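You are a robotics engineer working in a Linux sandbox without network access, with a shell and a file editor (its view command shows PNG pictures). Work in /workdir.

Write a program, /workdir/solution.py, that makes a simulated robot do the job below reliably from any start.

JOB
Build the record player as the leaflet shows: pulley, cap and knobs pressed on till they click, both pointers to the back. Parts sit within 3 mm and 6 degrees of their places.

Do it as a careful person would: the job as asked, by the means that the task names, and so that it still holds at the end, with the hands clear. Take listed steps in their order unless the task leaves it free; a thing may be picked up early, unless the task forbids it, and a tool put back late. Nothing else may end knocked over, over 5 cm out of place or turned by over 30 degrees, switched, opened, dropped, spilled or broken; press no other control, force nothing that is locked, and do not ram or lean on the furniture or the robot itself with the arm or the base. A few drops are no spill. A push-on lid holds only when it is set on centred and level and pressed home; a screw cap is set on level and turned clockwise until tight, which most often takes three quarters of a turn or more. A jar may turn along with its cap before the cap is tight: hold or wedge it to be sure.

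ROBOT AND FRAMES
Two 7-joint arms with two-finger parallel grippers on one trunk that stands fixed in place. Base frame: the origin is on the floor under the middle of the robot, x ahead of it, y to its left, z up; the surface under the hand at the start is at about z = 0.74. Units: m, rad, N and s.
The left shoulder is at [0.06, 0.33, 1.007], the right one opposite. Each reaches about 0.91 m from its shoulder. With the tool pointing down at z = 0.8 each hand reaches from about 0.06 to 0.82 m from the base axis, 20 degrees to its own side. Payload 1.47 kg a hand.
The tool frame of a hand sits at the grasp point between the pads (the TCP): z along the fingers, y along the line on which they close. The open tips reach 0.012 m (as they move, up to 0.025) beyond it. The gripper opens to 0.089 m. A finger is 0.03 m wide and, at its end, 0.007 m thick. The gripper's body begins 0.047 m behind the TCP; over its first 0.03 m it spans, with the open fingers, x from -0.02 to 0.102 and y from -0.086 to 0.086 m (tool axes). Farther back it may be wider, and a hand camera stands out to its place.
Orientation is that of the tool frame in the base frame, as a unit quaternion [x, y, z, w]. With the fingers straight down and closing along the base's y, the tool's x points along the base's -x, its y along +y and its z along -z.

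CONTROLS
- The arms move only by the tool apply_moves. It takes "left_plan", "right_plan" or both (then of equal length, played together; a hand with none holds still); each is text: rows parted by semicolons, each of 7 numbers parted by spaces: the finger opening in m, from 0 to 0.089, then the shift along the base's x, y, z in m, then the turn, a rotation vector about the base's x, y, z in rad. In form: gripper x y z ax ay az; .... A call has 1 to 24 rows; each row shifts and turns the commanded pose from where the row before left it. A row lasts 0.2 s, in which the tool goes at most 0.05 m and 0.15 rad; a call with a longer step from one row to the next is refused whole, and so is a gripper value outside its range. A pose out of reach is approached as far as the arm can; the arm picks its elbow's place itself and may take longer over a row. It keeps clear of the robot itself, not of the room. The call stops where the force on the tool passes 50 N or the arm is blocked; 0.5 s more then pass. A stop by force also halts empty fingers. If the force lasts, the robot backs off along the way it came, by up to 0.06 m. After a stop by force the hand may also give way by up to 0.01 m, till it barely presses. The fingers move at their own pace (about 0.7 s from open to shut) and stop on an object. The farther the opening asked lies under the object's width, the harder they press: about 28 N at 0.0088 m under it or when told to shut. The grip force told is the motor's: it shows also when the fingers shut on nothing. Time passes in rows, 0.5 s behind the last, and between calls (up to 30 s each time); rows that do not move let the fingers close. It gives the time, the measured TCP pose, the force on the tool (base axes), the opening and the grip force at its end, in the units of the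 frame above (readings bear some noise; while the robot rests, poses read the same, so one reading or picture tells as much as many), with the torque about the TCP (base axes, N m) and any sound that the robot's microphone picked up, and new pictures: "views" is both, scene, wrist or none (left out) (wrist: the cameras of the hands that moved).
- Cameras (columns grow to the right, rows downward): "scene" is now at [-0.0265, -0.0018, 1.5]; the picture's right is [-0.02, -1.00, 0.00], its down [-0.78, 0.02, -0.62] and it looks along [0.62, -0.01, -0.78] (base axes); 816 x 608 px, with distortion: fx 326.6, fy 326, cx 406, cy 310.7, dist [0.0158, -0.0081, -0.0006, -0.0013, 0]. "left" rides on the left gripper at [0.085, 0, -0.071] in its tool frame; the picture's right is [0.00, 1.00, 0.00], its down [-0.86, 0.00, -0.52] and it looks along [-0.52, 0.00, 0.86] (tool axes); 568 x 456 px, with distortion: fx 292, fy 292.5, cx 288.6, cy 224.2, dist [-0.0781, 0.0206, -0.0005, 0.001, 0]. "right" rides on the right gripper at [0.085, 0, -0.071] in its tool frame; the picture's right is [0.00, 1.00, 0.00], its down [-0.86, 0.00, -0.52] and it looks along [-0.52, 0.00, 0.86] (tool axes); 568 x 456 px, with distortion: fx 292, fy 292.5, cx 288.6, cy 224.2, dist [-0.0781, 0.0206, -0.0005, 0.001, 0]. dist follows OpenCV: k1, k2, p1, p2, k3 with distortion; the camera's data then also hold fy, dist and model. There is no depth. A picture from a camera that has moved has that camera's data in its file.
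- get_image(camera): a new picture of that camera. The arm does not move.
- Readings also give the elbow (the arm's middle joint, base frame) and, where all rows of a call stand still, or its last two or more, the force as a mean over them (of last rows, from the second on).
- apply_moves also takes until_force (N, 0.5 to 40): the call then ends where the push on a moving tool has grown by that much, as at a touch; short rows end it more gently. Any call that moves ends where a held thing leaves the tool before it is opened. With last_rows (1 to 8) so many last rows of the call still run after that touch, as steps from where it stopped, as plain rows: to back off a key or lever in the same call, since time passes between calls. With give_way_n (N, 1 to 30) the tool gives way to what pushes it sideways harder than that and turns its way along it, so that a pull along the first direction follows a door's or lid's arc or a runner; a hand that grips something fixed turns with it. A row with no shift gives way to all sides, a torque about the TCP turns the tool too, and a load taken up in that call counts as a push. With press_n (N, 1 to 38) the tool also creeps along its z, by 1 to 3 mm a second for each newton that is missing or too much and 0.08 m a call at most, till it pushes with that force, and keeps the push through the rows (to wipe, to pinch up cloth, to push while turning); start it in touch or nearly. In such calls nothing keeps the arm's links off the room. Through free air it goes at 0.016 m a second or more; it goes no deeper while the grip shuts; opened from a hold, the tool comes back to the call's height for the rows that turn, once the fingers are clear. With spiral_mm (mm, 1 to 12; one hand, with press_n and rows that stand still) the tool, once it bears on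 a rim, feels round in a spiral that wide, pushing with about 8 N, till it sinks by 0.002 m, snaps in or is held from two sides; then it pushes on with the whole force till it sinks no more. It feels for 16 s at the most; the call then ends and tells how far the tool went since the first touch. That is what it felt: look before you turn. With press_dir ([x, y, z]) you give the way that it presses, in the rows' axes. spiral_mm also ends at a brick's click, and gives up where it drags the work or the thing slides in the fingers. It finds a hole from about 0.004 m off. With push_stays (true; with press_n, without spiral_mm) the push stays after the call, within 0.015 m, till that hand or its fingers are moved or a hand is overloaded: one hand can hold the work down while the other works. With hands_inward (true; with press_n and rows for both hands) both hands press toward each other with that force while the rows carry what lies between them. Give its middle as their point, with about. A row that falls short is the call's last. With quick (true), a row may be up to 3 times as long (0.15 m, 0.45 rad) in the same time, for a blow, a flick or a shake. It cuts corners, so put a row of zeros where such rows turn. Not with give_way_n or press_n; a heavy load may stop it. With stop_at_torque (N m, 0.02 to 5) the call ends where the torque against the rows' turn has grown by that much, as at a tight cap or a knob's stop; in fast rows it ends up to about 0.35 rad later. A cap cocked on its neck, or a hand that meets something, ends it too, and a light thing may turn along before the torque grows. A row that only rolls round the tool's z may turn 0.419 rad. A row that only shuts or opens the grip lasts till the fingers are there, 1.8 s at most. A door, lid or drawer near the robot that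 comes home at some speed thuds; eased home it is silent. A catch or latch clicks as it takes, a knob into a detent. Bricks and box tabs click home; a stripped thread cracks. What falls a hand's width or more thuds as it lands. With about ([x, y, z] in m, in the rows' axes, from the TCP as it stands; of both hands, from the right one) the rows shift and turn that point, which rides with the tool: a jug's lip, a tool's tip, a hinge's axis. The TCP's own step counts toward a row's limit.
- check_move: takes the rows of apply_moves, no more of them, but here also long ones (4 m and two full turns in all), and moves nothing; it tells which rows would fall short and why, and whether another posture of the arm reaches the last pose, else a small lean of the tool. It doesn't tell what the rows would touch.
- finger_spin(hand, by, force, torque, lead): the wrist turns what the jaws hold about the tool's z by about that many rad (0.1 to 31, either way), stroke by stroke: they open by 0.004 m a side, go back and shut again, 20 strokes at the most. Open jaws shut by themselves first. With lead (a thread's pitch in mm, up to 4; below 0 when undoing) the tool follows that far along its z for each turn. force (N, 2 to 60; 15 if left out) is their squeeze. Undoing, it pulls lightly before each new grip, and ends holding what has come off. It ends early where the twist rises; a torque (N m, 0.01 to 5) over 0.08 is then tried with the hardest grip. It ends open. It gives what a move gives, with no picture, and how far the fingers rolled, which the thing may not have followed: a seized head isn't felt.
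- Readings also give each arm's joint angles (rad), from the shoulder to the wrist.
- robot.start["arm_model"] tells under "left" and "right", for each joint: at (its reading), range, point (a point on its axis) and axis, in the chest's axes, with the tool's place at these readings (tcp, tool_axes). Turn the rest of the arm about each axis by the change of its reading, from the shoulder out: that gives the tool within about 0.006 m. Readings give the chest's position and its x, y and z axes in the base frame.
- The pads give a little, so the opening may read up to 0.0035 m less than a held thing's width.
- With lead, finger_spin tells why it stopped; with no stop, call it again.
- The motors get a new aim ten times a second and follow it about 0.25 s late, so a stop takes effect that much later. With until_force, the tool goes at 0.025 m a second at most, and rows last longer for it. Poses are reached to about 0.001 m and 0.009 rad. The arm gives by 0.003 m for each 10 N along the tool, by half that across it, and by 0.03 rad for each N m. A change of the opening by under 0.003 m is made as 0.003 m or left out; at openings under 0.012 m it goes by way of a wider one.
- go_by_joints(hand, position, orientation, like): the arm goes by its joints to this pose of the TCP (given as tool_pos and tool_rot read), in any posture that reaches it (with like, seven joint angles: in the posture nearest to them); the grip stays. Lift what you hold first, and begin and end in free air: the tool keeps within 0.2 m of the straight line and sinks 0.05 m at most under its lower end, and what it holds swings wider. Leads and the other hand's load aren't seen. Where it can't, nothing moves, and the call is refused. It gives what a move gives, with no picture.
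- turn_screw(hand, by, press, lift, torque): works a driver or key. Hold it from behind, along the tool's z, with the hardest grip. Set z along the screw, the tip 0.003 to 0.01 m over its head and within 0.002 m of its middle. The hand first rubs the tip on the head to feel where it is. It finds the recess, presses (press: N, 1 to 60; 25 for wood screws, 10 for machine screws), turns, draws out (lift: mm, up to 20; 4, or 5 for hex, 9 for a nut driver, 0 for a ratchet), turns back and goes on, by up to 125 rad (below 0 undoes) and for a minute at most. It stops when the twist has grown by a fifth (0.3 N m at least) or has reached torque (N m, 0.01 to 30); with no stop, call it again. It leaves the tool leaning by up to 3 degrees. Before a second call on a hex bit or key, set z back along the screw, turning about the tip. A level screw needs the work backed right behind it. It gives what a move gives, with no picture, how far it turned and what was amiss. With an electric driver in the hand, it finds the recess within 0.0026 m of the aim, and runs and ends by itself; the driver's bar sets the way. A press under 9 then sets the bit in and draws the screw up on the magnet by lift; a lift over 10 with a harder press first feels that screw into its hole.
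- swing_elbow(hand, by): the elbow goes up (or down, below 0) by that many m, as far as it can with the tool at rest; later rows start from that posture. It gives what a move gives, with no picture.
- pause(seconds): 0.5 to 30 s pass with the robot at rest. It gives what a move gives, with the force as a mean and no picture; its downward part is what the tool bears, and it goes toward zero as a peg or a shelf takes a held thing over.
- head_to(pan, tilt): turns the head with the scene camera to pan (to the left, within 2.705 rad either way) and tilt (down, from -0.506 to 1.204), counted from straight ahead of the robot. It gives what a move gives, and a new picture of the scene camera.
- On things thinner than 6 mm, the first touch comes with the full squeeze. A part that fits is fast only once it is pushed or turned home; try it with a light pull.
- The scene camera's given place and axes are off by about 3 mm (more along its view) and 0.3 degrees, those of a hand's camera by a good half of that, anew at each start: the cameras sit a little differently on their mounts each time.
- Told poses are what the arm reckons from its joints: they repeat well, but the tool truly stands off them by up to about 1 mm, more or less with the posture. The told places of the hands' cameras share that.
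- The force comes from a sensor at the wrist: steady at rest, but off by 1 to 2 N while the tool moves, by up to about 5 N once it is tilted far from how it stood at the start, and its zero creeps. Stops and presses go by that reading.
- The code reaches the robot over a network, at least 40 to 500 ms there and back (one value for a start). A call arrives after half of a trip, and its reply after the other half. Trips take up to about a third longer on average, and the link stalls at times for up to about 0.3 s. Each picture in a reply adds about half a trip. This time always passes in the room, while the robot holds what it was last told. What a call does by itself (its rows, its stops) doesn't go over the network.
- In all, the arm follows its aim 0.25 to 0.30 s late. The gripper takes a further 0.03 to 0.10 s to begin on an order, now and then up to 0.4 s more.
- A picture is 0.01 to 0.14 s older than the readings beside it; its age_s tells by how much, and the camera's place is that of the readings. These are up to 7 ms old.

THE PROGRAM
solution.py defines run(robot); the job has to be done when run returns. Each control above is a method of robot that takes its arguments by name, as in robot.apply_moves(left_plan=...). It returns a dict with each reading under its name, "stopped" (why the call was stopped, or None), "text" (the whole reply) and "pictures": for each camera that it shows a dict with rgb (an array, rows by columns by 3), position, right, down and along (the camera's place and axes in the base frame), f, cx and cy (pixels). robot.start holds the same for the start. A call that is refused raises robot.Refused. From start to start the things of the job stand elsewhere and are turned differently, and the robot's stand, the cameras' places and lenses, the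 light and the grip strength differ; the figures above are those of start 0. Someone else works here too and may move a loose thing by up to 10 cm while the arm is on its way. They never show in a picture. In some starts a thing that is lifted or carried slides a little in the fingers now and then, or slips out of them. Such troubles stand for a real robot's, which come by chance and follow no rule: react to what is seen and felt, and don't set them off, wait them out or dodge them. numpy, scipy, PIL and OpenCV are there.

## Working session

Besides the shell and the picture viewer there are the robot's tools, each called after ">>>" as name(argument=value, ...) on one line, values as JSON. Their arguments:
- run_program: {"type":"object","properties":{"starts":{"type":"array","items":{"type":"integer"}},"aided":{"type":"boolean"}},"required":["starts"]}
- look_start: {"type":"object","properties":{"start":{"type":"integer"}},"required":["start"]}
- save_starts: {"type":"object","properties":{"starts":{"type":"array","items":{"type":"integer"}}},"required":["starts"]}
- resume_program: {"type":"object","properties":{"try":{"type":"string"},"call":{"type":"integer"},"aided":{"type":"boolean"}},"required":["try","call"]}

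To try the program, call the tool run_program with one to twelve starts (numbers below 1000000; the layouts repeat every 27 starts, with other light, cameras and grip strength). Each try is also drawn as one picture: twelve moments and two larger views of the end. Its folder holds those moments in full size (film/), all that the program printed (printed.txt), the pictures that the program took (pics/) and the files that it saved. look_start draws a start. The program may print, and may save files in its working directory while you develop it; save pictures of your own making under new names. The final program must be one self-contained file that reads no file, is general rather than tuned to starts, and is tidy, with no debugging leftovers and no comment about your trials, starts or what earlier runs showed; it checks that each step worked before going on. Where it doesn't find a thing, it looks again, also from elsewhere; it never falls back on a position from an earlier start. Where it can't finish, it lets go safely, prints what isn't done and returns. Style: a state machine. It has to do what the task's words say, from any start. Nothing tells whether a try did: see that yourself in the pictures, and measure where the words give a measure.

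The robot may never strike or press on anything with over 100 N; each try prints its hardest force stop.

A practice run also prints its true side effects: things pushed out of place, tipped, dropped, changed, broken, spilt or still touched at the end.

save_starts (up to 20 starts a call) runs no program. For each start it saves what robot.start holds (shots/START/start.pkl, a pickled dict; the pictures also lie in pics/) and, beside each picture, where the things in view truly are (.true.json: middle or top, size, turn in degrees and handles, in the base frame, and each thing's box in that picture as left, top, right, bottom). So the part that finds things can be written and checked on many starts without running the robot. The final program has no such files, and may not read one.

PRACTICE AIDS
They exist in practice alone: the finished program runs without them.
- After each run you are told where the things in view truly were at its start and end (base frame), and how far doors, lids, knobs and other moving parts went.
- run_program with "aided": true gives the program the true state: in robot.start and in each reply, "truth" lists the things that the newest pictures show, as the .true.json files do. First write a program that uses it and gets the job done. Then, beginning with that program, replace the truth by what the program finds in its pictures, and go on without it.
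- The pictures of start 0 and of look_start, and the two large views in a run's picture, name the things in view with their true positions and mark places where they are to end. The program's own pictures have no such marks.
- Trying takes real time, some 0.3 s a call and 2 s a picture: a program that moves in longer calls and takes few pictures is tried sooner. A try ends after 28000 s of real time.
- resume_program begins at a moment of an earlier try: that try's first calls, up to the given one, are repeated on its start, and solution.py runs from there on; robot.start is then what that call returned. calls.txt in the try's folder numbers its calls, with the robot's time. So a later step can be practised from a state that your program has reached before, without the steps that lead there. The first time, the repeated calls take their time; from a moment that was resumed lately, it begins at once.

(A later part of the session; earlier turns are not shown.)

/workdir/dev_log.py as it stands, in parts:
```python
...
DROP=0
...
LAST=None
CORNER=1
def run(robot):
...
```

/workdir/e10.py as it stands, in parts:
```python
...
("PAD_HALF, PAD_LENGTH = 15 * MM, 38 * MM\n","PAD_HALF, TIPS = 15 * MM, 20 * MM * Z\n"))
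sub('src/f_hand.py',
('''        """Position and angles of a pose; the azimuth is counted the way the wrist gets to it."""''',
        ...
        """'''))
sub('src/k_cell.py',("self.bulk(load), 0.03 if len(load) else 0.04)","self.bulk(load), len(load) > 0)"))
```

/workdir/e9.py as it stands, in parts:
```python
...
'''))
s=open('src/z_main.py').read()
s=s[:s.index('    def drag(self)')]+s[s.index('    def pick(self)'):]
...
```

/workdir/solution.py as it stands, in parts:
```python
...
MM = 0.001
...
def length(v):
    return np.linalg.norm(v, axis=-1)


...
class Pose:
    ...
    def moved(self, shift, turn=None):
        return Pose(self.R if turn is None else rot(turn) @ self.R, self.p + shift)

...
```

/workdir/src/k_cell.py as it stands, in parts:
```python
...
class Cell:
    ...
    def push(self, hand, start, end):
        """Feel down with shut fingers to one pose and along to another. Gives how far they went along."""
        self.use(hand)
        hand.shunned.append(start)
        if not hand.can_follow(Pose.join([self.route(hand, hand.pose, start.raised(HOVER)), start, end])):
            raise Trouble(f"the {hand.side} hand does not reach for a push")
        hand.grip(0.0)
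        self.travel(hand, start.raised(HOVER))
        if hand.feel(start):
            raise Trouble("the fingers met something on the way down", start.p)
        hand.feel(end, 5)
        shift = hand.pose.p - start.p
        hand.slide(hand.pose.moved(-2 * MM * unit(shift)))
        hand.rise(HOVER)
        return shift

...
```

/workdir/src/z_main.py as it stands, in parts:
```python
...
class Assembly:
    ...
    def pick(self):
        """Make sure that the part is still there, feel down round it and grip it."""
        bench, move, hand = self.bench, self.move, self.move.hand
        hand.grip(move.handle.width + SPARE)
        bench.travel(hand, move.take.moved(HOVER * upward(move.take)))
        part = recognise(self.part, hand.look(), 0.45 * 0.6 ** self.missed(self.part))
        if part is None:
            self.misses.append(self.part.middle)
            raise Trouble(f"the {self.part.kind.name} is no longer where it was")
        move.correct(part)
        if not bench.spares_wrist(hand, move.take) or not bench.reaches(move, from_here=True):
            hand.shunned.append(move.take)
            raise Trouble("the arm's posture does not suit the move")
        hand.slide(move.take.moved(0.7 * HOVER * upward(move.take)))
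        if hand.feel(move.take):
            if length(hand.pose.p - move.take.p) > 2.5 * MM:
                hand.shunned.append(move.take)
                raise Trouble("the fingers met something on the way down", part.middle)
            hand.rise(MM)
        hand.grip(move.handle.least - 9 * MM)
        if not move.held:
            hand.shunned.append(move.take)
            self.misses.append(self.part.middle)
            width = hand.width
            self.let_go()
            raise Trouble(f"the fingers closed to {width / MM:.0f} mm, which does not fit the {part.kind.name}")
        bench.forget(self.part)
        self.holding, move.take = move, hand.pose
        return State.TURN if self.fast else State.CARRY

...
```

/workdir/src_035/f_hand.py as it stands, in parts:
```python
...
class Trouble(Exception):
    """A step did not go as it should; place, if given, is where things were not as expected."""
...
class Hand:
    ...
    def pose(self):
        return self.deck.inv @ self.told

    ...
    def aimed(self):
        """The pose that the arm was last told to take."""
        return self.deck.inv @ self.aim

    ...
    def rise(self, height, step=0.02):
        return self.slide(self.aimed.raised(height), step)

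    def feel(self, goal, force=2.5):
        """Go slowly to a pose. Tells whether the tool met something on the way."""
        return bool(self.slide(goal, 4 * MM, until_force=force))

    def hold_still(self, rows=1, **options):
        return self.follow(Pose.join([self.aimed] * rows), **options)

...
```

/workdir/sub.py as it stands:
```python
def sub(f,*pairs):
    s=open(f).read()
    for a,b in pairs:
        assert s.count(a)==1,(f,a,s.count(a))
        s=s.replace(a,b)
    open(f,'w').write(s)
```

```bash
cd /workdir && python - <<'E'
from sub import sub
sub('src/f_hand.py',
('''    def hold_still(self''','''    def descend(self, goal):
        """Feel down to a pose, and ease off from a touch just before it. Tells whether the tool got there."""
        if self.feel(goal):
            if length(self.pose.p - goal.p) > 2.5 * MM:
                return False
            self.rise(MM)
        return True

    def hold_still(self'''))
sub('src/z_main.py',
('''        if hand.feel(move.take):
            if length(hand.pose.p - move.take.p) > 2.5 * MM:
                hand.shunned.append(move.take)
                raise Trouble("the fingers met something on the way down", part.middle)
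            hand.rise(MM)
''','''        if not hand.descend(move.take):
            hand.shunned.append(move.take)
            raise Trouble("the fingers met something on the way down", part.middle)
'''))
sub('src/k_cell.py',
('''        if hand.feel(start):
            raise Trouble("the fingers met something on the way down", start.p)
        hand.feel(end, 5)
        shift = hand.pose.p - start.p
''','''        if not hand.descend(start):
            raise Trouble("the fingers met something on the way down", start.p)
        hand.feel(hand.aimed.moved(end.p - start.p), 5)
        shift = (hand.pose.p - start.p) * (1, 1, 0)
'''))
E
sed -i 's/^CORNER=1/CORNER=0/' dev_log.py; rm -rf src_038 && cp -r src src_038 && cat src/*.py > solution.py && cp solution.py final_038.py && python -c "import solution; print('imports ok')" && wc -l solution.py && grep -c "truth\|pickle\|DROP\|open(" solution.py; awk 'length>120' solution.py | wc -l; sed -n '/^def escapes/,/^# ----/p' solution.py
```

```text
imports ok
2065 solution.py
0
0
def escapes(part, ground, around):
    """For ways all round, the shift that best brings a part into the open, and what that costs."""
    ways, spans = yawed(np.arange(0, 360, 10) * DEG)[..., 0], np.arange(0, 121, 3) * MM
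    shifts, level = ways[:, None] * spans[:, None], ground.height(part.middle)
    points = part.inside[::len(part.inside) // 100 + 1] + shifts[:, :, None]
    feet = part.middle + shifts[:, :, None] + square(9 * MM, 9 * MM)
    free = np.logical_and.accumulate(around.gap(points) > 0, 1)
    borne = ((ground.height(feet) > level - MM) & (feet[..., 0] > TABLE_EDGE + 20 * MM)).all(-1)
    cramp = sum((around.height(points, within) > level + 3 * MM).mean(-1) for within in (10, 16, 22))
    costs = np.where(free & borne & (cramp < cramp[:, :1] - 0.3), 4 * cramp + spans / 0.03, np.inf)
    return shifts[np.arange(len(ways)), costs.argmin(1)], costs.min(1)


def pushers(top):
    """Poses in which the shut fingers stand just behind the origin, to push a thing of this height along x; costs."""
    leans, asides = np.arange(-30, 31, 15) * DEG, np.array([-4, 0, 4]) * MM
    side, pitch, roll, share, aside = combinations(np.arange(4) * 90 * DEG, leans, leans, (0.3, 0.45, 0.6), asides)
    pads, poses = gripper(0.0, 0.0)[0].skin(2 * MM), Pose(tool_turn(side, pitch, roll))
    poses = poses.raised(share * min(top, 18 * MM) - lowest(poses, pads))
    face = np.where(poses(pads)[..., 2:] < top, poses(pads), np.nan)
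    behind = np.c_[np.nanmax(face[..., 0], 1) + 4 * MM, np.nanmean(face[..., 1], 1) + aside, 0 * aside]
    return poses.moved(-behind), 2 * share + np.abs(aside) / (2 * MM)


def pushing(hands, part, ground, around):
    """The best hand, and the poses between which its shut fingers push a part into the open; or None."""
    level, skin = ground.height(part.middle), part.pose(part.kind.skin) - part.middle
    shifts, shift_costs = escapes(part, ground, around)
    poses, pose_costs = pushers(part.middle[2] + skin[:, 2].max() - level)
    way, pose = combinations(np.flatnonzero(np.isfinite(shift_costs)), np.arange(len(poses)))
    if not len(way):
        return None
    turns = yawed(heading(shifts))
    rears = np.where(np.abs(turns[..., 1] @ skin.T) < 7 * MM, turns[..., 0] @ skin.T, 0).min(1)
    places = part.middle + rears[:, None] * turns[..., 0] + (level - part.middle[2]) * Z
    starts, pushes = Pose(turns, places)[way] @ poses[pose], (shifts + 4 * MM * turns[..., 0])[way]
    everything = around.plus([(part.kind.shape, part.pose)])
    costs = shift_costs[way] + pose_costs[pose] + crowding(starts, 0.0, 0.0, everything, everything)
    costs = costs + [awkwardness(hand, starts) + hand.strain(starts.moved(pushes)) for hand in hands]
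    for best in np.argsort(costs, None)[:min(np.isfinite(costs).sum(), 200)]:
        side, k = np.unravel_index(best, costs.shape)
        if np.isfinite(crowding(starts[k].moved(np.linspace(0, pushes[k], 12)), 0.0, 0.0, around, around)).all():
            return hands[side], starts[k], starts[k].moved(pushes[k])
    return None


# ------------------------------------------------- both hands at the table
```

>>> run_program(starts=[245,232,233,234,235,237,238,239,240,241,242,243], aided=false)

```text
start 245: the program ran to its end; ended at 804 s after 458 calls; force stops 0; side effects: none; picture: runs/038_start245/film.png
truly, at the start (base frame, m): idler wheel middle [0.772, -0.148, 0.755], turned 116.0 degrees; platter middle [0.77, 0.317, 0.77], turned 93.0 degrees; pickup arm middle [0.678, -0.307, 0.754], turned -171.0 degrees; counterweight middle [0.747, -0.298, 0.758], turned 83.0 degrees; motor pulley middle [0.456, -0.072, 0.746], turned 40.0 degrees; idler cap middle [0.66, -0.174, 0.756], turned 179.0 degrees; pointer knob middle [0.496, 0.083, 0.76], turned 134.0 degrees; pointer knob middle [0.458, 0.176, 0.751], turned -96.0 degrees; record player plinth middle [0.677, 0.075, 0.804], turned -90.0 degrees; grey job board middle [0.647, 0.075, 0.759], turned -90.0 degrees
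truly, at the end (base frame, m): platter middle [0.682, 0.11, 0.838], turned 76.0 degrees; pickup arm middle [0.683, -0.03, 0.847], turned -89.0 degrees; counterweight middle [0.772, -0.024, 0.852], turned -9.0 degrees; pointer knob middle [0.591, 0.191, 0.823], turned -90.0 degrees; pointer knob middle [0.591, 0.023, 0.823], turned -90.0 degrees
cap: it does not sit as it should
The record player is built.

start 232: the program ran to its end; ended at 716 s after 456 calls; force stops 0; side effects: none; picture: runs/038_start232/film.png
truly, at the start (base frame, m): idler wheel middle [0.723, -0.367, 0.744], turned -40.0 degrees; platter middle [0.612, 0.35, 0.77], turned -90.0 degrees; pickup arm middle [0.447, -0.257, 0.761], turned -126.0 degrees; counterweight middle [0.556, -0.145, 0.758], turned -35.0 degrees; motor pulley middle [0.402, 0.006, 0.757], turned -62.0 degrees; idler cap middle [0.428, -0.061, 0.756], turned -100.0 degrees; pointer knob middle [0.393, 0.302, 0.76], turned -116.0 degrees; pointer knob middle [0.457, 0.463, 0.76], turned -168.0 degrees; record player plinth middle [0.577, 0.075, 0.804], turned -90.0 degrees; grey job board middle [0.547, 0.075, 0.759], turned -90.0 degrees
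truly, at the end (base frame, m): platter middle [0.582, 0.11, 0.838], turned -110.0 degrees; pickup arm middle [0.583, -0.03, 0.847], turned -90.0 degrees; counterweight middle [0.672, -0.025, 0.852], turned -59.0 degrees; pointer knob middle [0.491, 0.023, 0.823], turned -89.0 degrees; pointer knob middle [0.491, 0.191, 0.823], turned -89.0 degrees; valve carton middle [0.612, -0.858, 0.752], turned -10.0 degrees
pulley: carrying failed: stopped in row 6 (left hand): the held thing left the tool; the commanded pose is now the measured one
idler wheel: the idler wheel is no longer where it was
The record player is built.

start 233: the program ran to its end; ended at 1100 s after 605 calls; force stops 0; side effects: none; picture: runs/038_start233/film.png
truly, at the start (base frame, m): idler wheel middle [0.385, 0.078, 0.755], turned 70.0 degrees; platter middle [0.67, 0.493, 0.77], turned 177.0 degrees; pickup arm middle [0.605, -0.212, 0.754], turned 134.0 degrees; counterweight middle [0.403, -0.068, 0.758], turned -171.0 degrees; motor pulley middle [0.383, 0.182, 0.757], turned 118.0 degrees; idler cap middle [0.423, 0.184, 0.756], turned 129.0 degrees; pointer knob middle [0.435, 0.537, 0.76], turned -144.0 degrees; pointer knob middle [0.383, 0.388, 0.76], turned 110.0 degrees; record player plinth middle [0.577, 0.175, 0.804], turned -90.0 degrees; grey job board middle [0.547, 0.175, 0.759], turned -90.0 degrees
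truly, at the end (base frame, m): platter middle [0.582, 0.21, 0.838], turned 159.0 degrees; pickup arm middle [0.583, 0.07, 0.847], turned -90.0 degrees; counterweight middle [0.673, 0.076, 0.852], turned -131.0 degrees; pointer knob middle [0.491, 0.123, 0.823], turned -90.0 degrees; pointer knob middle [0.491, 0.291, 0.823], turned -90.0 degrees; valve carton middle [0.612, -0.758, 0.752], turned -10.0 degrees; brown mailer left inner wall middle [0.497, -0.857, 0.741], turned to -0.0 degrees (shut 90.0, open 0.0); brown mailer left wall top middle [0.497, -0.888, 0.741], turned to -0.0 degrees (shut 90.0, open 0.0); brown mailer left front ear middle [0.418, -0.931, 0.741], turned to -0.0 degrees (shut 90.0, open 0.0); brown mailer left outer wall middle [0.497, -0.92, 0.741], turned to -0.0 degrees (shut 90.0, open 0.0)
truly, parts that move: brown mailer left inner wall turns from 90 (shut) to 0 (open) degrees: -0 at the start, -0 to -0 on the way, -0 at the end; brown mailer left wall top turns from 90 (shut) to 0 (open) degrees: -0 at the start, -0 to -0 on the way, -0 at the end; brown mailer left front ear turns from 90 (shut) to 0 (open) degrees: -0 at the start, -0 to -0 on the way, -0 at the end; brown mailer left outer wall turns from 90 (shut) to 0 (open) degrees: -0 at the start, -0 to -0 on the way, -0 at the end
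cap: the cap is no longer where it was
cap: the cap is no longer where it was
The record player is built.

start 234: the program ran to its end; ended at 664 s after 414 calls; force stops 0; side effects: none; picture: runs/038_start234/film.png
truly, at the start (base frame, m): idler wheel middle [0.539, -0.152, 0.755], turned 5.0 degrees; platter middle [0.571, 0.398, 0.77], turned -158.0 degrees; pickup arm middle [0.453, -0.234, 0.761], turned 174.0 degrees; counterweight middle [0.559, -0.268, 0.758], turned 165.0 degrees; motor pulley middle [0.397, -0.227, 0.757], turned 165.0 degrees; idler cap middle [0.354, 0.125, 0.756], turned -9.0 degrees; pointer knob middle [0.449, 0.211, 0.76], turned -176.0 degrees; pointer knob middle [0.333, 0.085, 0.76], turned -80.0 degrees; record player plinth middle [0.527, 0.025, 0.804], turned -90.0 degrees; grey job board middle [0.497, 0.025, 0.759], turned -90.0 degrees
truly, at the end (base frame, m): platter middle [0.532, 0.06, 0.838], turned 159.0 degrees; pickup arm middle [0.533, -0.08, 0.847], turned -90.0 degrees; counterweight middle [0.622, -0.075, 0.852], turned 164.0 degrees; pointer knob middle [0.441, -0.027, 0.823], turned -89.0 degrees; pointer knob middle [0.441, 0.141, 0.823], turned -91.0 degrees; valve carton middle [0.562, -0.908, 0.752], turned -10.0 degrees
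The record player is built.

start 235: the program ran to its end; ended at 640 s after 393 calls; force stops 0; side effects: none; picture: runs/038_start235/film.png
truly, at the start (base frame, m): idler wheel middle [0.657, -0.128, 0.755], turned -58.0 degrees; platter middle [0.693, 0.371, 0.77], turned 6.0 degrees; pickup arm middle [0.507, -0.17, 0.761], turned 8.0 degrees; counterweight middle [0.461, 0.024, 0.747], turned -149.0 degrees; motor pulley middle [0.771, -0.345, 0.746], turned -24.0 degrees; idler cap middle [0.734, -0.137, 0.756], turned 80.0 degrees; pointer knob middle [0.502, 0.128, 0.76], turned -138.0 degrees; pointer knob middle [0.462, 0.409, 0.749], turned -128.0 degrees; record player plinth middle [0.677, 0.125, 0.804], turned -90.0 degrees; grey job board middle [0.647, 0.125, 0.759], turned -90.0 degrees
truly, at the end (base frame, m): platter middle [0.682, 0.16, 0.838], turned -13.0 degrees; pickup arm middle [0.683, 0.02, 0.847], turned -90.0 degrees; counterweight middle [0.772, 0.025, 0.852], turned -148.0 degrees; pointer knob middle [0.591, 0.241, 0.823], turned -89.0 degrees; pointer knob middle [0.591, 0.073, 0.823], turned -89.0 degrees
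The record player is built.

start 237: the program ran to its end; ended at 819 s after 479 calls; force stops 0; side effects: none; picture: runs/038_start237/film.png
truly, at the start (base frame, m): idler wheel middle [0.475, -0.036, 0.755], turned -23.0 degrees; platter middle [0.716, 0.363, 0.77], turned 26.0 degrees; pickup arm middle [0.747, -0.337, 0.76], turned 173.0 degrees; counterweight middle [0.617, -0.145, 0.758], turned -31.0 degrees; motor pulley middle [0.461, 0.058, 0.746], turned 11.0 degrees; idler cap middle [0.502, -0.265, 0.756], turned 176.0 degrees; pointer knob middle [0.458, 0.253, 0.749], turned 165.0 degrees; pointer knob middle [0.603, 0.201, 0.76], turned -13.0 degrees; record player plinth middle [0.677, 0.025, 0.804], turned -90.0 degrees; grey job board middle [0.647, 0.025, 0.759], turned -90.0 degrees
truly, at the end (base frame, m): platter middle [0.682, 0.06, 0.838], turned -4.0 degrees; pickup arm middle [0.683, -0.079, 0.847], turned -90.0 degrees; counterweight middle [0.772, -0.074, 0.852], turned -101.0 degrees; pointer knob middle [0.591, -0.027, 0.823], turned -90.0 degrees; pointer knob middle [0.591, 0.141, 0.823], turned -90.0 degrees
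volume knob: carrying failed: stopped in row 4 (left hand): the held thing left the tool; the commanded pose is now the measured one
volume knob: carrying failed: stopped in row 13 (left hand): the held thing left the tool; the commanded pose is now the measured one
The record player is built.

start 238: the program ran to its end; ended at 717 s after 472 calls; force stops 0; side effects: none; picture: runs/038_start238/film.png
truly, at the start (base frame, m): idler wheel middle [0.486, -0.035, 0.755], turned 135.0 degrees; platter middle [0.765, 0.399, 0.77], turned 139.0 degrees; pickup arm middle [0.581, -0.269, 0.754], turned -106.0 degrees; counterweight middle [0.72, -0.286, 0.75], turned -175.0 degrees; motor pulley middle [0.726, -0.051, 0.757], turned -72.0 degrees; idler cap middle [0.5, -0.108, 0.756], turned -15.0 degrees; pointer knob middle [0.503, 0.493, 0.76], turned -14.0 degrees; pointer knob middle [0.462, 0.445, 0.749], turned 48.0 degrees; record player plinth middle [0.677, 0.125, 0.804], turned -90.0 degrees; grey job board middle [0.647, 0.125, 0.759], turned -90.0 degrees
truly, at the end (base frame, m): platter middle [0.682, 0.16, 0.838], turned 119.0 degrees; pickup arm middle [0.683, 0.021, 0.847], turned -91.0 degrees; counterweight middle [0.773, 0.025, 0.852], turned 128.0 degrees; pointer knob middle [0.591, 0.073, 0.823], turned -91.0 degrees; pointer knob middle [0.591, 0.241, 0.823], turned -90.0 degrees
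pulley: carrying failed: stopped in row 3 (right hand): the held thing left the tool; the commanded pose is now the measured one
pickup arm: the pickup arm is no longer where it was
The record player is built.

start 239: the program ran to its end; ended at 702 s after 462 calls; force stops 0; side effects: none; picture: runs/038_start239/film.png
truly, at the start (base frame, m): idler wheel middle [0.601, -0.227, 0.755], turned -16.0 degrees; platter middle [0.491, 0.308, 0.77], turned -77.0 degrees; pickup arm middle [0.347, -0.377, 0.761], turned 66.0 degrees; counterweight middle [0.547, -0.429, 0.75], turned 3.0 degrees; motor pulley middle [0.552, -0.273, 0.757], turned 152.0 degrees; idler cap middle [0.308, 0.045, 0.756], turned -6.0 degrees; pointer knob middle [0.309, 0.28, 0.76], turned -19.0 degrees; pointer knob middle [0.263, 0.129, 0.751], turned 91.0 degrees; record player plinth middle [0.477, -0.025, 0.804], turned -90.0 degrees; grey job board middle [0.447, -0.025, 0.759], turned -90.0 degrees
truly, at the end (base frame, m): platter middle [0.482, 0.01, 0.838], turned -106.0 degrees; pickup arm middle [0.483, -0.13, 0.847], turned -89.0 degrees; counterweight middle [0.572, -0.124, 0.852], turned -57.0 degrees; pointer knob middle [0.391, -0.077, 0.823], turned -88.0 degrees; pointer knob middle [0.391, 0.091, 0.823], turned -92.0 degrees
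platter: the platter is no longer where it was
The record player is built.

start 240: the program ran to its end; ended at 805 s after 512 calls; force stops 0; side effects: none; picture: runs/038_start240/film.png
truly, at the start (base frame, m): idler wheel middle [0.374, -0.022, 0.754], turned -109.0 degrees; platter middle [0.63, 0.476, 0.77], turned -56.0 degrees; pickup arm middle [0.465, -0.271, 0.754], turned -113.0 degrees; counterweight middle [0.357, 0.12, 0.75], turned -94.0 degrees; motor pulley middle [0.622, -0.253, 0.757], turned -22.0 degrees; idler cap middle [0.617, -0.178, 0.756], turned 10.0 degrees; pointer knob middle [0.422, 0.126, 0.76], turned 177.0 degrees; pointer knob middle [0.388, 0.458, 0.76], turned 153.0 degrees; record player plinth middle [0.577, 0.125, 0.804], turned -90.0 degrees; grey job board middle [0.547, 0.125, 0.759], turned -90.0 degrees
truly, at the end (base frame, m): platter middle [0.582, 0.16, 0.838], turned -86.0 degrees; pickup arm middle [0.583, 0.021, 0.847], turned -90.0 degrees; counterweight middle [0.673, 0.025, 0.852], turned -49.0 degrees; pointer knob middle [0.491, 0.073, 0.823], turned -91.0 degrees; pointer knob middle [0.491, 0.241, 0.823], turned -87.0 degrees; valve carton middle [0.612, -0.808, 0.752], turned -10.0 degrees; brown mailer left inner wall middle [0.497, -0.906, 0.741], turned to -0.0 degrees (shut 90.0, open 0.0)
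truly, parts that move: brown mailer left inner wall turns from 90 (shut) to 0 (open) degrees: -0 at the start, -0 to -0 on the way, -0 at the end
pulley: carrying failed: stopped in row 3 (left hand): the held thing left the tool; the commanded pose is now the measured one
pickup arm: carrying failed: stopped in row 8 (right hand): the held thing left the tool; the commanded pose is now the measured one
The record player is built.

start 241: the program ran to its end; ended at 814 s after 523 calls; force stops 0; side effects: none; picture: runs/038_start241/film.png
truly, at the start (base frame, m): idler wheel middle [0.737, -0.14, 0.755], turned -49.0 degrees; platter middle [0.636, 0.457, 0.77], turned -4.0 degrees; pickup arm middle [0.657, -0.108, 0.761], turned 95.0 degrees; counterweight middle [0.437, -0.204, 0.758], turned 168.0 degrees; motor pulley middle [0.77, -0.345, 0.746], turned 158.0 degrees; idler cap middle [0.526, -0.102, 0.756], turned -19.0 degrees; pointer knob middle [0.462, 0.307, 0.76], turned 28.0 degrees; pointer knob middle [0.432, 0.071, 0.76], turned 108.0 degrees; record player plinth middle [0.627, 0.075, 0.804], turned -90.0 degrees; grey job board middle [0.597, 0.075, 0.759], turned -90.0 degrees
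truly, at the end (base frame, m): platter middle [0.632, 0.11, 0.838], turned -134.0 degrees; pickup arm middle [0.633, -0.029, 0.847], turned -91.0 degrees; counterweight middle [0.722, -0.025, 0.852], turned -102.0 degrees; pointer knob middle [0.541, 0.023, 0.823], turned -90.0 degrees; pointer knob middle [0.541, 0.191, 0.823], turned -87.0 degrees
idler wheel: the idler wheel is no longer where it was
platter: carrying failed: stopped in row 12 (left hand): the held thing left the tool; the commanded pose is now the measured one
volume knob: carrying failed: stopped in row 3 (left hand): the held thing left the tool; the commanded pose is now the measured one
The record player is built.

start 242: the program ran to its end; ended at 1018 s after 584 calls; force stops 0; side effects: none; picture: runs/038_start242/film.png
truly, at the start (base frame, m): idler wheel middle [0.437, -0.157, 0.755], turned 6.0 degrees; platter middle [0.637, 0.377, 0.77], turned 168.0 degrees; pickup arm middle [0.633, -0.416, 0.753], turned 53.0 degrees; counterweight middle [0.484, -0.068, 0.758], turned -4.0 degrees; motor pulley middle [0.526, -0.197, 0.757], turned 14.0 degrees; idler cap middle [0.726, -0.236, 0.756], turned 134.0 degrees; pointer knob middle [0.412, 0.007, 0.749], turned -153.0 degrees; pointer knob middle [0.418, 0.212, 0.751], turned -93.0 degrees; record player plinth middle [0.627, 0.025, 0.804], turned -90.0 degrees; grey job board middle [0.597, 0.025, 0.759], turned -90.0 degrees
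truly, at the end (base frame, m): platter middle [0.632, 0.06, 0.838], turned 138.0 degrees; pickup arm middle [0.633, -0.079, 0.847], turned -90.0 degrees; counterweight middle [0.722, -0.074, 0.852], turned 15.0 degrees; pointer knob middle [0.541, 0.141, 0.823], turned -90.0 degrees; pointer knob middle [0.541, -0.027, 0.823], turned -92.0 degrees
idler wheel: carrying failed: stopped in row 10 (left hand): the held thing left the tool; the commanded pose is now the measured one
pickup arm: carrying failed: stopped in row 13 (right hand): the held thing left the tool; the commanded pose is now the measured one
The record player is built.

start 243: the program ran to its end; ended at 669 s after 370 calls; force stops 0; side effects: none; picture: runs/038_start243/film.png
truly, at the start (base frame, m): idler wheel middle [0.417, -0.118, 0.752], turned -177.0 degrees; platter middle [0.674, 0.316, 0.77], turned 45.0 degrees; pickup arm middle [0.583, -0.359, 0.757], turned -49.0 degrees; counterweight middle [0.707, -0.384, 0.747], turned 171.0 degrees; motor pulley middle [0.442, 0.131, 0.757], turned 86.0 degrees; idler cap middle [0.471, 0.07, 0.756], turned 110.0 degrees; pointer knob middle [0.436, -0.024, 0.76], turned -15.0 degrees; pointer knob middle [0.472, 0.24, 0.76], turned -86.0 degrees; record player plinth middle [0.627, 0.025, 0.804], turned -90.0 degrees; grey job board middle [0.597, 0.025, 0.759], turned -90.0 degrees
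truly, at the end (base frame, m): platter middle [0.632, 0.06, 0.838], turned 25.0 degrees; pickup arm middle [0.633, -0.079, 0.847], turned -90.0 degrees; counterweight middle [0.722, -0.074, 0.852], turned -99.0 degrees; pointer knob middle [0.541, 0.141, 0.823], turned -92.0 degrees; pointer knob middle [0.541, -0.027, 0.823], turned -91.0 degrees
The record player is built.
```

```bash
cd /workdir; ls; cmp solution.py final_038.py && echo same; ls runs | tail -15; ls runs/038_start245
```

```text
armfit.pkl
crop.py
cur.py
dev_collect.py
dev_log.py
dv.py
e1.py
e10.py
e11.py
e12.py
e2.py
e3.py
e4.py
e5.py
e6.py
e7.py
e8.py
e9.py
ed.py
ev.sh
ev_out.txt
final_033.py
final_036.py
final_038.py
fit3.py
fitarm.py
fitarm2.py
fitparts.py
fitpl.py
fitplat.py
fm.pkl
kin.py
lg.sh
lib.py
lib2.py
mc1.txt
mc2.txt
mont.py
o0.txt
o1.txt
old
p209.pkl
pics
pl23.pkl
pm.py
replay.py
rows0.pkl
rows1.pkl
runs
shots
slides.py
solution.py
src
src_023
src_027
src_033
src_035
src_038
start0
sub.py
t1.py
t10.py
t11.py
t12.py
t13.py
t14.py
t15.py
t16.py
t17.py
t18.py
t19.py
t2.py
t20.py
t21.py
t22.py
t23.py
t24.py
t25.py
t26.py
t3.py
t30.py
t31.py
t32.py
t4.py
t40.py
t41.py
t42.py
t43.py
t44.py
t45.py
t46.py
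t47.py
t48.py
t5.py
t50.py
t51.py
t52.py
t53.py
t54.py
t55.py
t56.py
t6.py
t7.py
t8.py
t9.py
tab.py
v
vt.py
xlib.py
xlib2.py
same
037_start229
037_start230
037_start231
038_start232
038_start233
038_start234
038_start235
038_start237
038_start238
038_start239
038_start240
038_start241
038_start242
038_start243
038_start245
calls.txt
film
film.png
pics
printed.txt
solution.py
```

View /workdir/runs/038_start240/film.png

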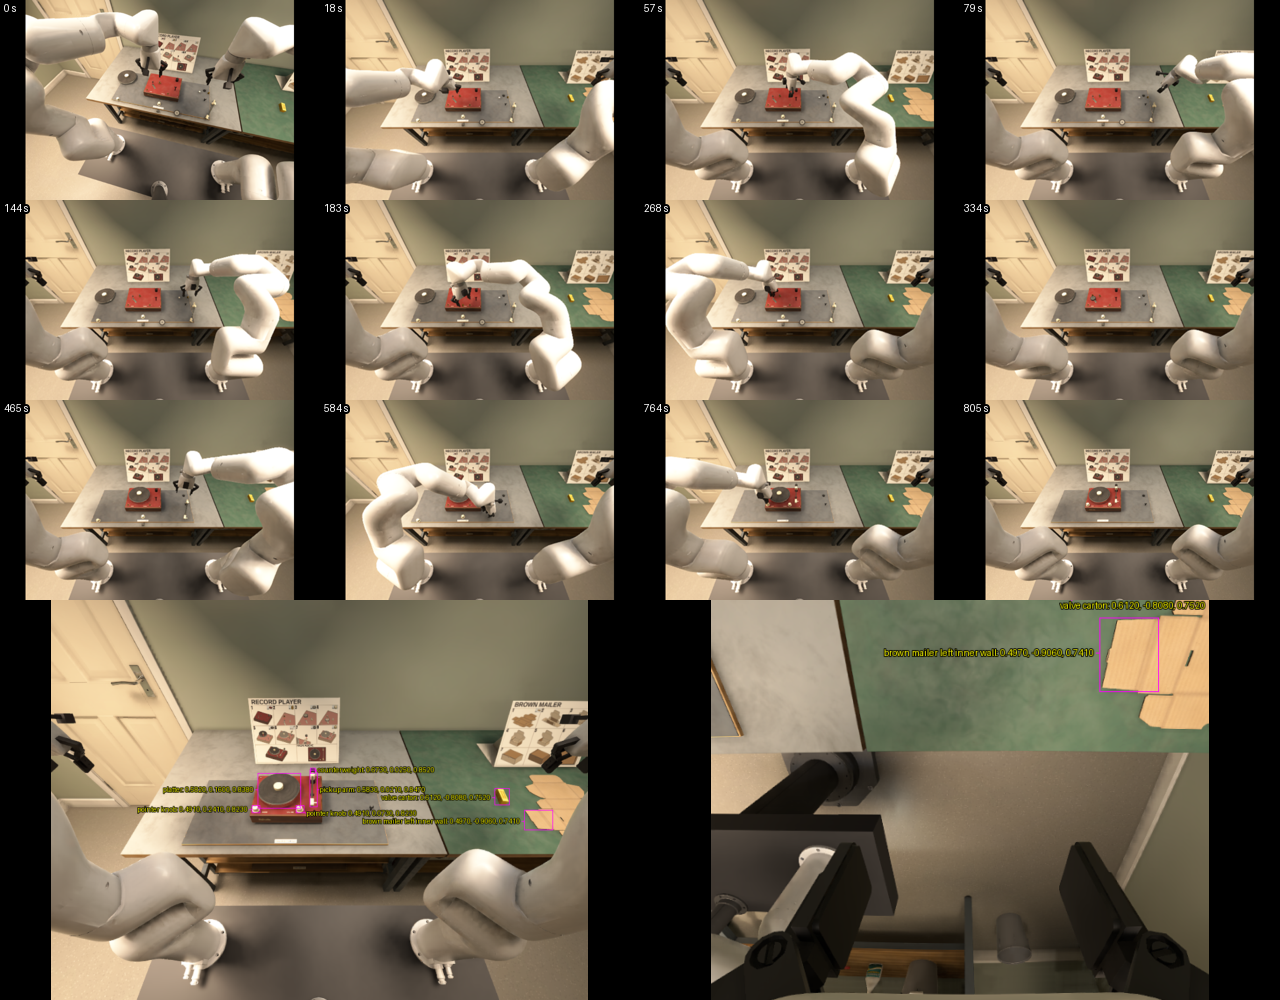

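```bash
cd /workdir; cat runs/038_start240/printed.txt | head -80; ls runs/038_start240/pics | head -300 | tr '\n' ' '
```

```text
pulley: carrying failed: stopped in row 3 (left hand): the held thing left the tool; the commanded pose is now the measured one
pickup arm: carrying failed: stopped in row 8 (right hand): the held thing left the tool; the commanded pose is now the measured one
The record player is built.
000_left.json 000_left.png 000_right.json 000_right.png 000_scene.json 000_scene.png 007_scene.json 007_scene.png 010_left.json 010_left.png 014_left.json 014_left.png 019_left.json 019_left.png 024_left.json 024_left.png 028_left.json 028_left.png 035_right.json 035_right.png 038_right.json 038_right.png 044_right.json 044_right.png 048_right.json 048_right.png 051_right.json 051_right.png 055_right.json 055_right.png 059_right.json 059_right.png 062_right.json 062_right.png 066_right.json 066_right.png 069_right.json 069_right.png 075_left.json 075_left.png 079_left.json 079_left.png 082_left.json 082_left.png 086_left.json 086_left.png 089_left.json 089_left.png 096_right.json 096_right.png 099_right.json 099_right.png 105_right.json 105_right.png 121_right.json 121_right.png 125_right.json 125_right.png 133_left.json 133_left.png 147_left.json 147_left.png 151_left.json 151_left.png 154_left.json 154_left.png 158_left.json 158_left.png 161_left.json 161_left.png 167_left.json 167_left.png 185_left.json 185_left.png 188_left.json 188_left.png 198_left.json 198_left.png 201_left.json 201_left.png 207_left.json 207_left.png 224_left.json 224_left.png 227_left.json 227_left.png 233_right.json 233_right.png 236_right.json 236_right.png 241_right.json 241_right.png 255_right.json 255_right.png 258_right.json 258_right.png 270_left.json 270_left.png 273_left.json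 273_left.png 279_left.json 279_left.png 293_left.json 293_left.png 296_left.json 296_left.png 301_right.json 301_right.png 304_right.json 304_right.png 310_right.json 310_right.png 325_right.json 325_right.png 328_right.json 328_right.png 331_right.json 331_right.png 334_right.json 334_right.png 337_right.json 337_right.png 343_right.json 343_right.png 360_right.json 360_right.png 363_right.json 363_right.png 366_right.json 366_right.png 369_right.json 369_right.png 374_right.json 374_right.png 388_right.json 388_right.png 391_right.json 391_right.png 399_left.json 399_left.png 413_left.json 413_left.png 416_left.json 416_left.png 419_left.json 419_left.png 422_left.json 422_left.png 431_right.json 431_right.png 448_right.json 448_right.png 451_right.json 451_right.png 462_left.json 462_left.png 465_left.json 465_left.png 473_right.json 473_right.png 484_right.json 484_right.png 487_right.json 487_right.png 493_left.json 493_left.png 497_left.json 497_left.png 502_left.json 502_left.png 518_left.json 518_left.png 521_left.json 521_left.png 531_left.json 531_left.png 534_left.json 534_left.png 537_left.json 537_left.png 540_left.json 540_left.png 543_left.json 543_left.png 546_left.json 546_left.png 549_left.json 549_left.png 552_left.json 552_left.png 555_left.json 555_left.png 558_left.json 558_left.png 
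```

```bash
cd /workdir; ls runs/038_start240/film; cat mont.py; python - <<'E'
from PIL import Image
import glob
f=sorted(glob.glob('runs/038_start240/film/*'))
print(f)
E
sed -n 1,200p src/$(ls src | head -1)
```

```text
00_0s.png
01_18s.png
02_57s.png
03_79s.png
04_144s.png
05_183s.png
06_268s.png
07_334s.png
08_465s.png
09_584s.png
10_764s.png
11_805s.png
import sys
from PIL import Image, ImageDraw
def mont(files,out,cols=2,scale=1.0,rot=True):
    ims=[]
    for f in files:
        im=Image.open(f).convert('RGB')
        if rot and im.size==(568,456): im=im.rotate(180)
        im=im.resize((int(im.width*scale),int(im.height*scale)),Image.LANCZOS)
        ImageDraw.Draw(im).text((4,4),f.split('/')[-1],fill=(0,255,255))
        ims.append(im)
    w=max(i.width for i in ims);h=max(i.height for i in ims)
    rows=(len(ims)+cols-1)//cols
    W=Image.new('RGB',(w*min(cols,len(ims)),h*rows))
    for k,im in enumerate(ims): W.paste(im,((k%cols)*w,(k//cols)*h))
    W.save(out)
if __name__=='__main__':
    mont(sys.argv[4:],sys.argv[1],int(sys.argv[2]),float(sys.argv[3]))
['runs/038_start240/film/00_0s.png', 'runs/038_start240/film/01_18s.png', 'runs/038_start240/film/02_57s.png', 'runs/038_start240/film/03_79s.png', 'runs/038_start240/film/04_144s.png', 'runs/038_start240/film/05_183s.png', 'runs/038_start240/film/06_268s.png', 'runs/038_start240/film/07_334s.png', 'runs/038_start240/film/08_465s.png', 'runs/038_start240/film/09_584s.png', 'runs/038_start240/film/10_764s.png', 'runs/038_start240/film/11_805s.png']
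"""Builds the record player of the leaflet, by sight and touch.

All places are kept in the frame of the deck: its origin is the middle of the plinth's top,
x points to the back and z up. Each hand learns where that frame lies, and how its camera is
mounted, from pictures of the plinth. Parts are found by fitting their known shapes to the
edges in the pictures. The state machine at the end of the file takes the leaflet's steps in
order and checks each of them.
"""
from collections import Counter
from enum import Enum
from functools import cached_property, lru_cache

import cv2
import numpy as np
from scipy.ndimage import maximum_filter
from scipy.spatial.transform import Rotation

MM = 0.001
DEG = np.pi / 180
X, Y, Z = np.eye(3)


# ---------------------------------------------------------------- geometry

def length(v):
    return np.linalg.norm(v, axis=-1)


def unit(v):
    return v / np.maximum(length(v), 1e-12)[..., None]


def rot(vector):
    return Rotation.from_rotvec(vector).as_matrix()


def rotvec(matrix):
    return Rotation.from_matrix(matrix).as_rotvec()


def yawed(angle):
    return rot(np.multiply.outer(angle, Z))


def heading(v):
    return np.arctan2(v[..., 1], v[..., 0])


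def wrap(angle):
    return (angle + np.pi) % (2 * np.pi) - np.pi


def angle_between(a, b):
    return np.arccos(np.clip((unit(a) * unit(b)).sum(-1), -1, 1))


def combinations(*lists):
    """Every combination of the lists' values, as one flat array for each list."""
    return [grid.ravel() for grid in np.meshgrid(*lists, indexing="ij")]


def lattice(*lists):
    """Every combination of the lists' values, one in each row."""
    return np.column_stack(combinations(*lists))


def tool_turn(azimuth, pitch=0.0, roll=0.0):
    """Fingers down and camera side towards azimuth; pitch lifts that side, roll lifts one finger."""
    angles = np.stack(np.broadcast_arrays(azimuth, roll + np.pi, pitch), -1)
    return Rotation.from_euler("ZXY", angles).as_matrix()


def tool_angles(R):
    """Azimuth, pitch and roll of a tool orientation."""
    return (np.arctan2(R[..., 0, 1], -R[..., 1, 1]), np.arctan2(R[..., 2, 0], -R[..., 2, 2]),
            -np.arcsin(np.clip(R[..., 2, 1], -1, 1)))


class Pose:
    """A frame, or a batch of frames."""

    def __init__(self, R=np.eye(3), p=np.zeros(3)):
        R, p = np.asarray(R, float), np.asarray(p, float)
        batch = np.broadcast_shapes(R.shape[:-2], p.shape[:-1])
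        self.R, self.p = np.broadcast_to(R, batch + (3, 3)), np.broadcast_to(p, batch + (3,))

    def __matmul__(self, other):
        return Pose(self.R @ other.R, (self.R @ other.p[..., None])[..., 0] + self.p)

    def __call__(self, points):
        if np.ndim(points) == 1:
            return self.R @ points + self.p
        return points @ np.swapaxes(self.R, -1, -2) + self.p[..., None, :]

    def __getitem__(self, index):
        return Pose(self.R[index], self.p[index])

    def __len__(self):
        return len(self.p)

    @staticmethod
    def join(poses):
        return Pose(np.concatenate([pose.R.reshape(-1, 3, 3) for pose in poses]),
                    np.concatenate([pose.p.reshape(-1, 3) for pose in poses]))

    @property
    def inv(self):
        back = np.swapaxes(self.R, -1, -2)
        return Pose(back, -(back @ self.p[..., None])[..., 0])

    @property
    def axis(self):
        return self.R[..., 2]

    @property
    def yaw(self):
        return heading(self.R[..., 0])

    @property
    def tilt(self):
        return angle_between(self.axis, Z)

    def moved(self, shift, turn=None):
        return Pose(self.R if turn is None else rot(turn) @ self.R, self.p + shift)

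    def raised(self, height):
        return self.moved(np.multiply.outer(height, Z))

    def minus(self, other):
        """The shift and the turn that take the other pose to this one."""
        return np.concatenate([self.p - other.p, rotvec(self.R @ other.inv.R)], -1)
```

```bash
cd /workdir; python mont.py v/chk.png 3 0.75 runs/038_start240/pics/{185_left,188_left,224_left,227_left,255_right,258_right}.png; ls src; wc -l src/*
```

```text
a_geom.py
b_shape.py
c_models.py
d_view.py
e_relief.py
f_hand.py
g_find.py
h_plan.py
k_cell.py
m_bench.py
z_main.py
   131 src/a_geom.py
   138 src/b_shape.py
   148 src/c_models.py
   271 src/d_view.py
    54 src/e_relief.py
   212 src/f_hand.py
   267 src/g_find.py
   274 src/h_plan.py
   117 src/k_cell.py
   107 src/m_bench.py
   346 src/z_main.py
  2065 total
```

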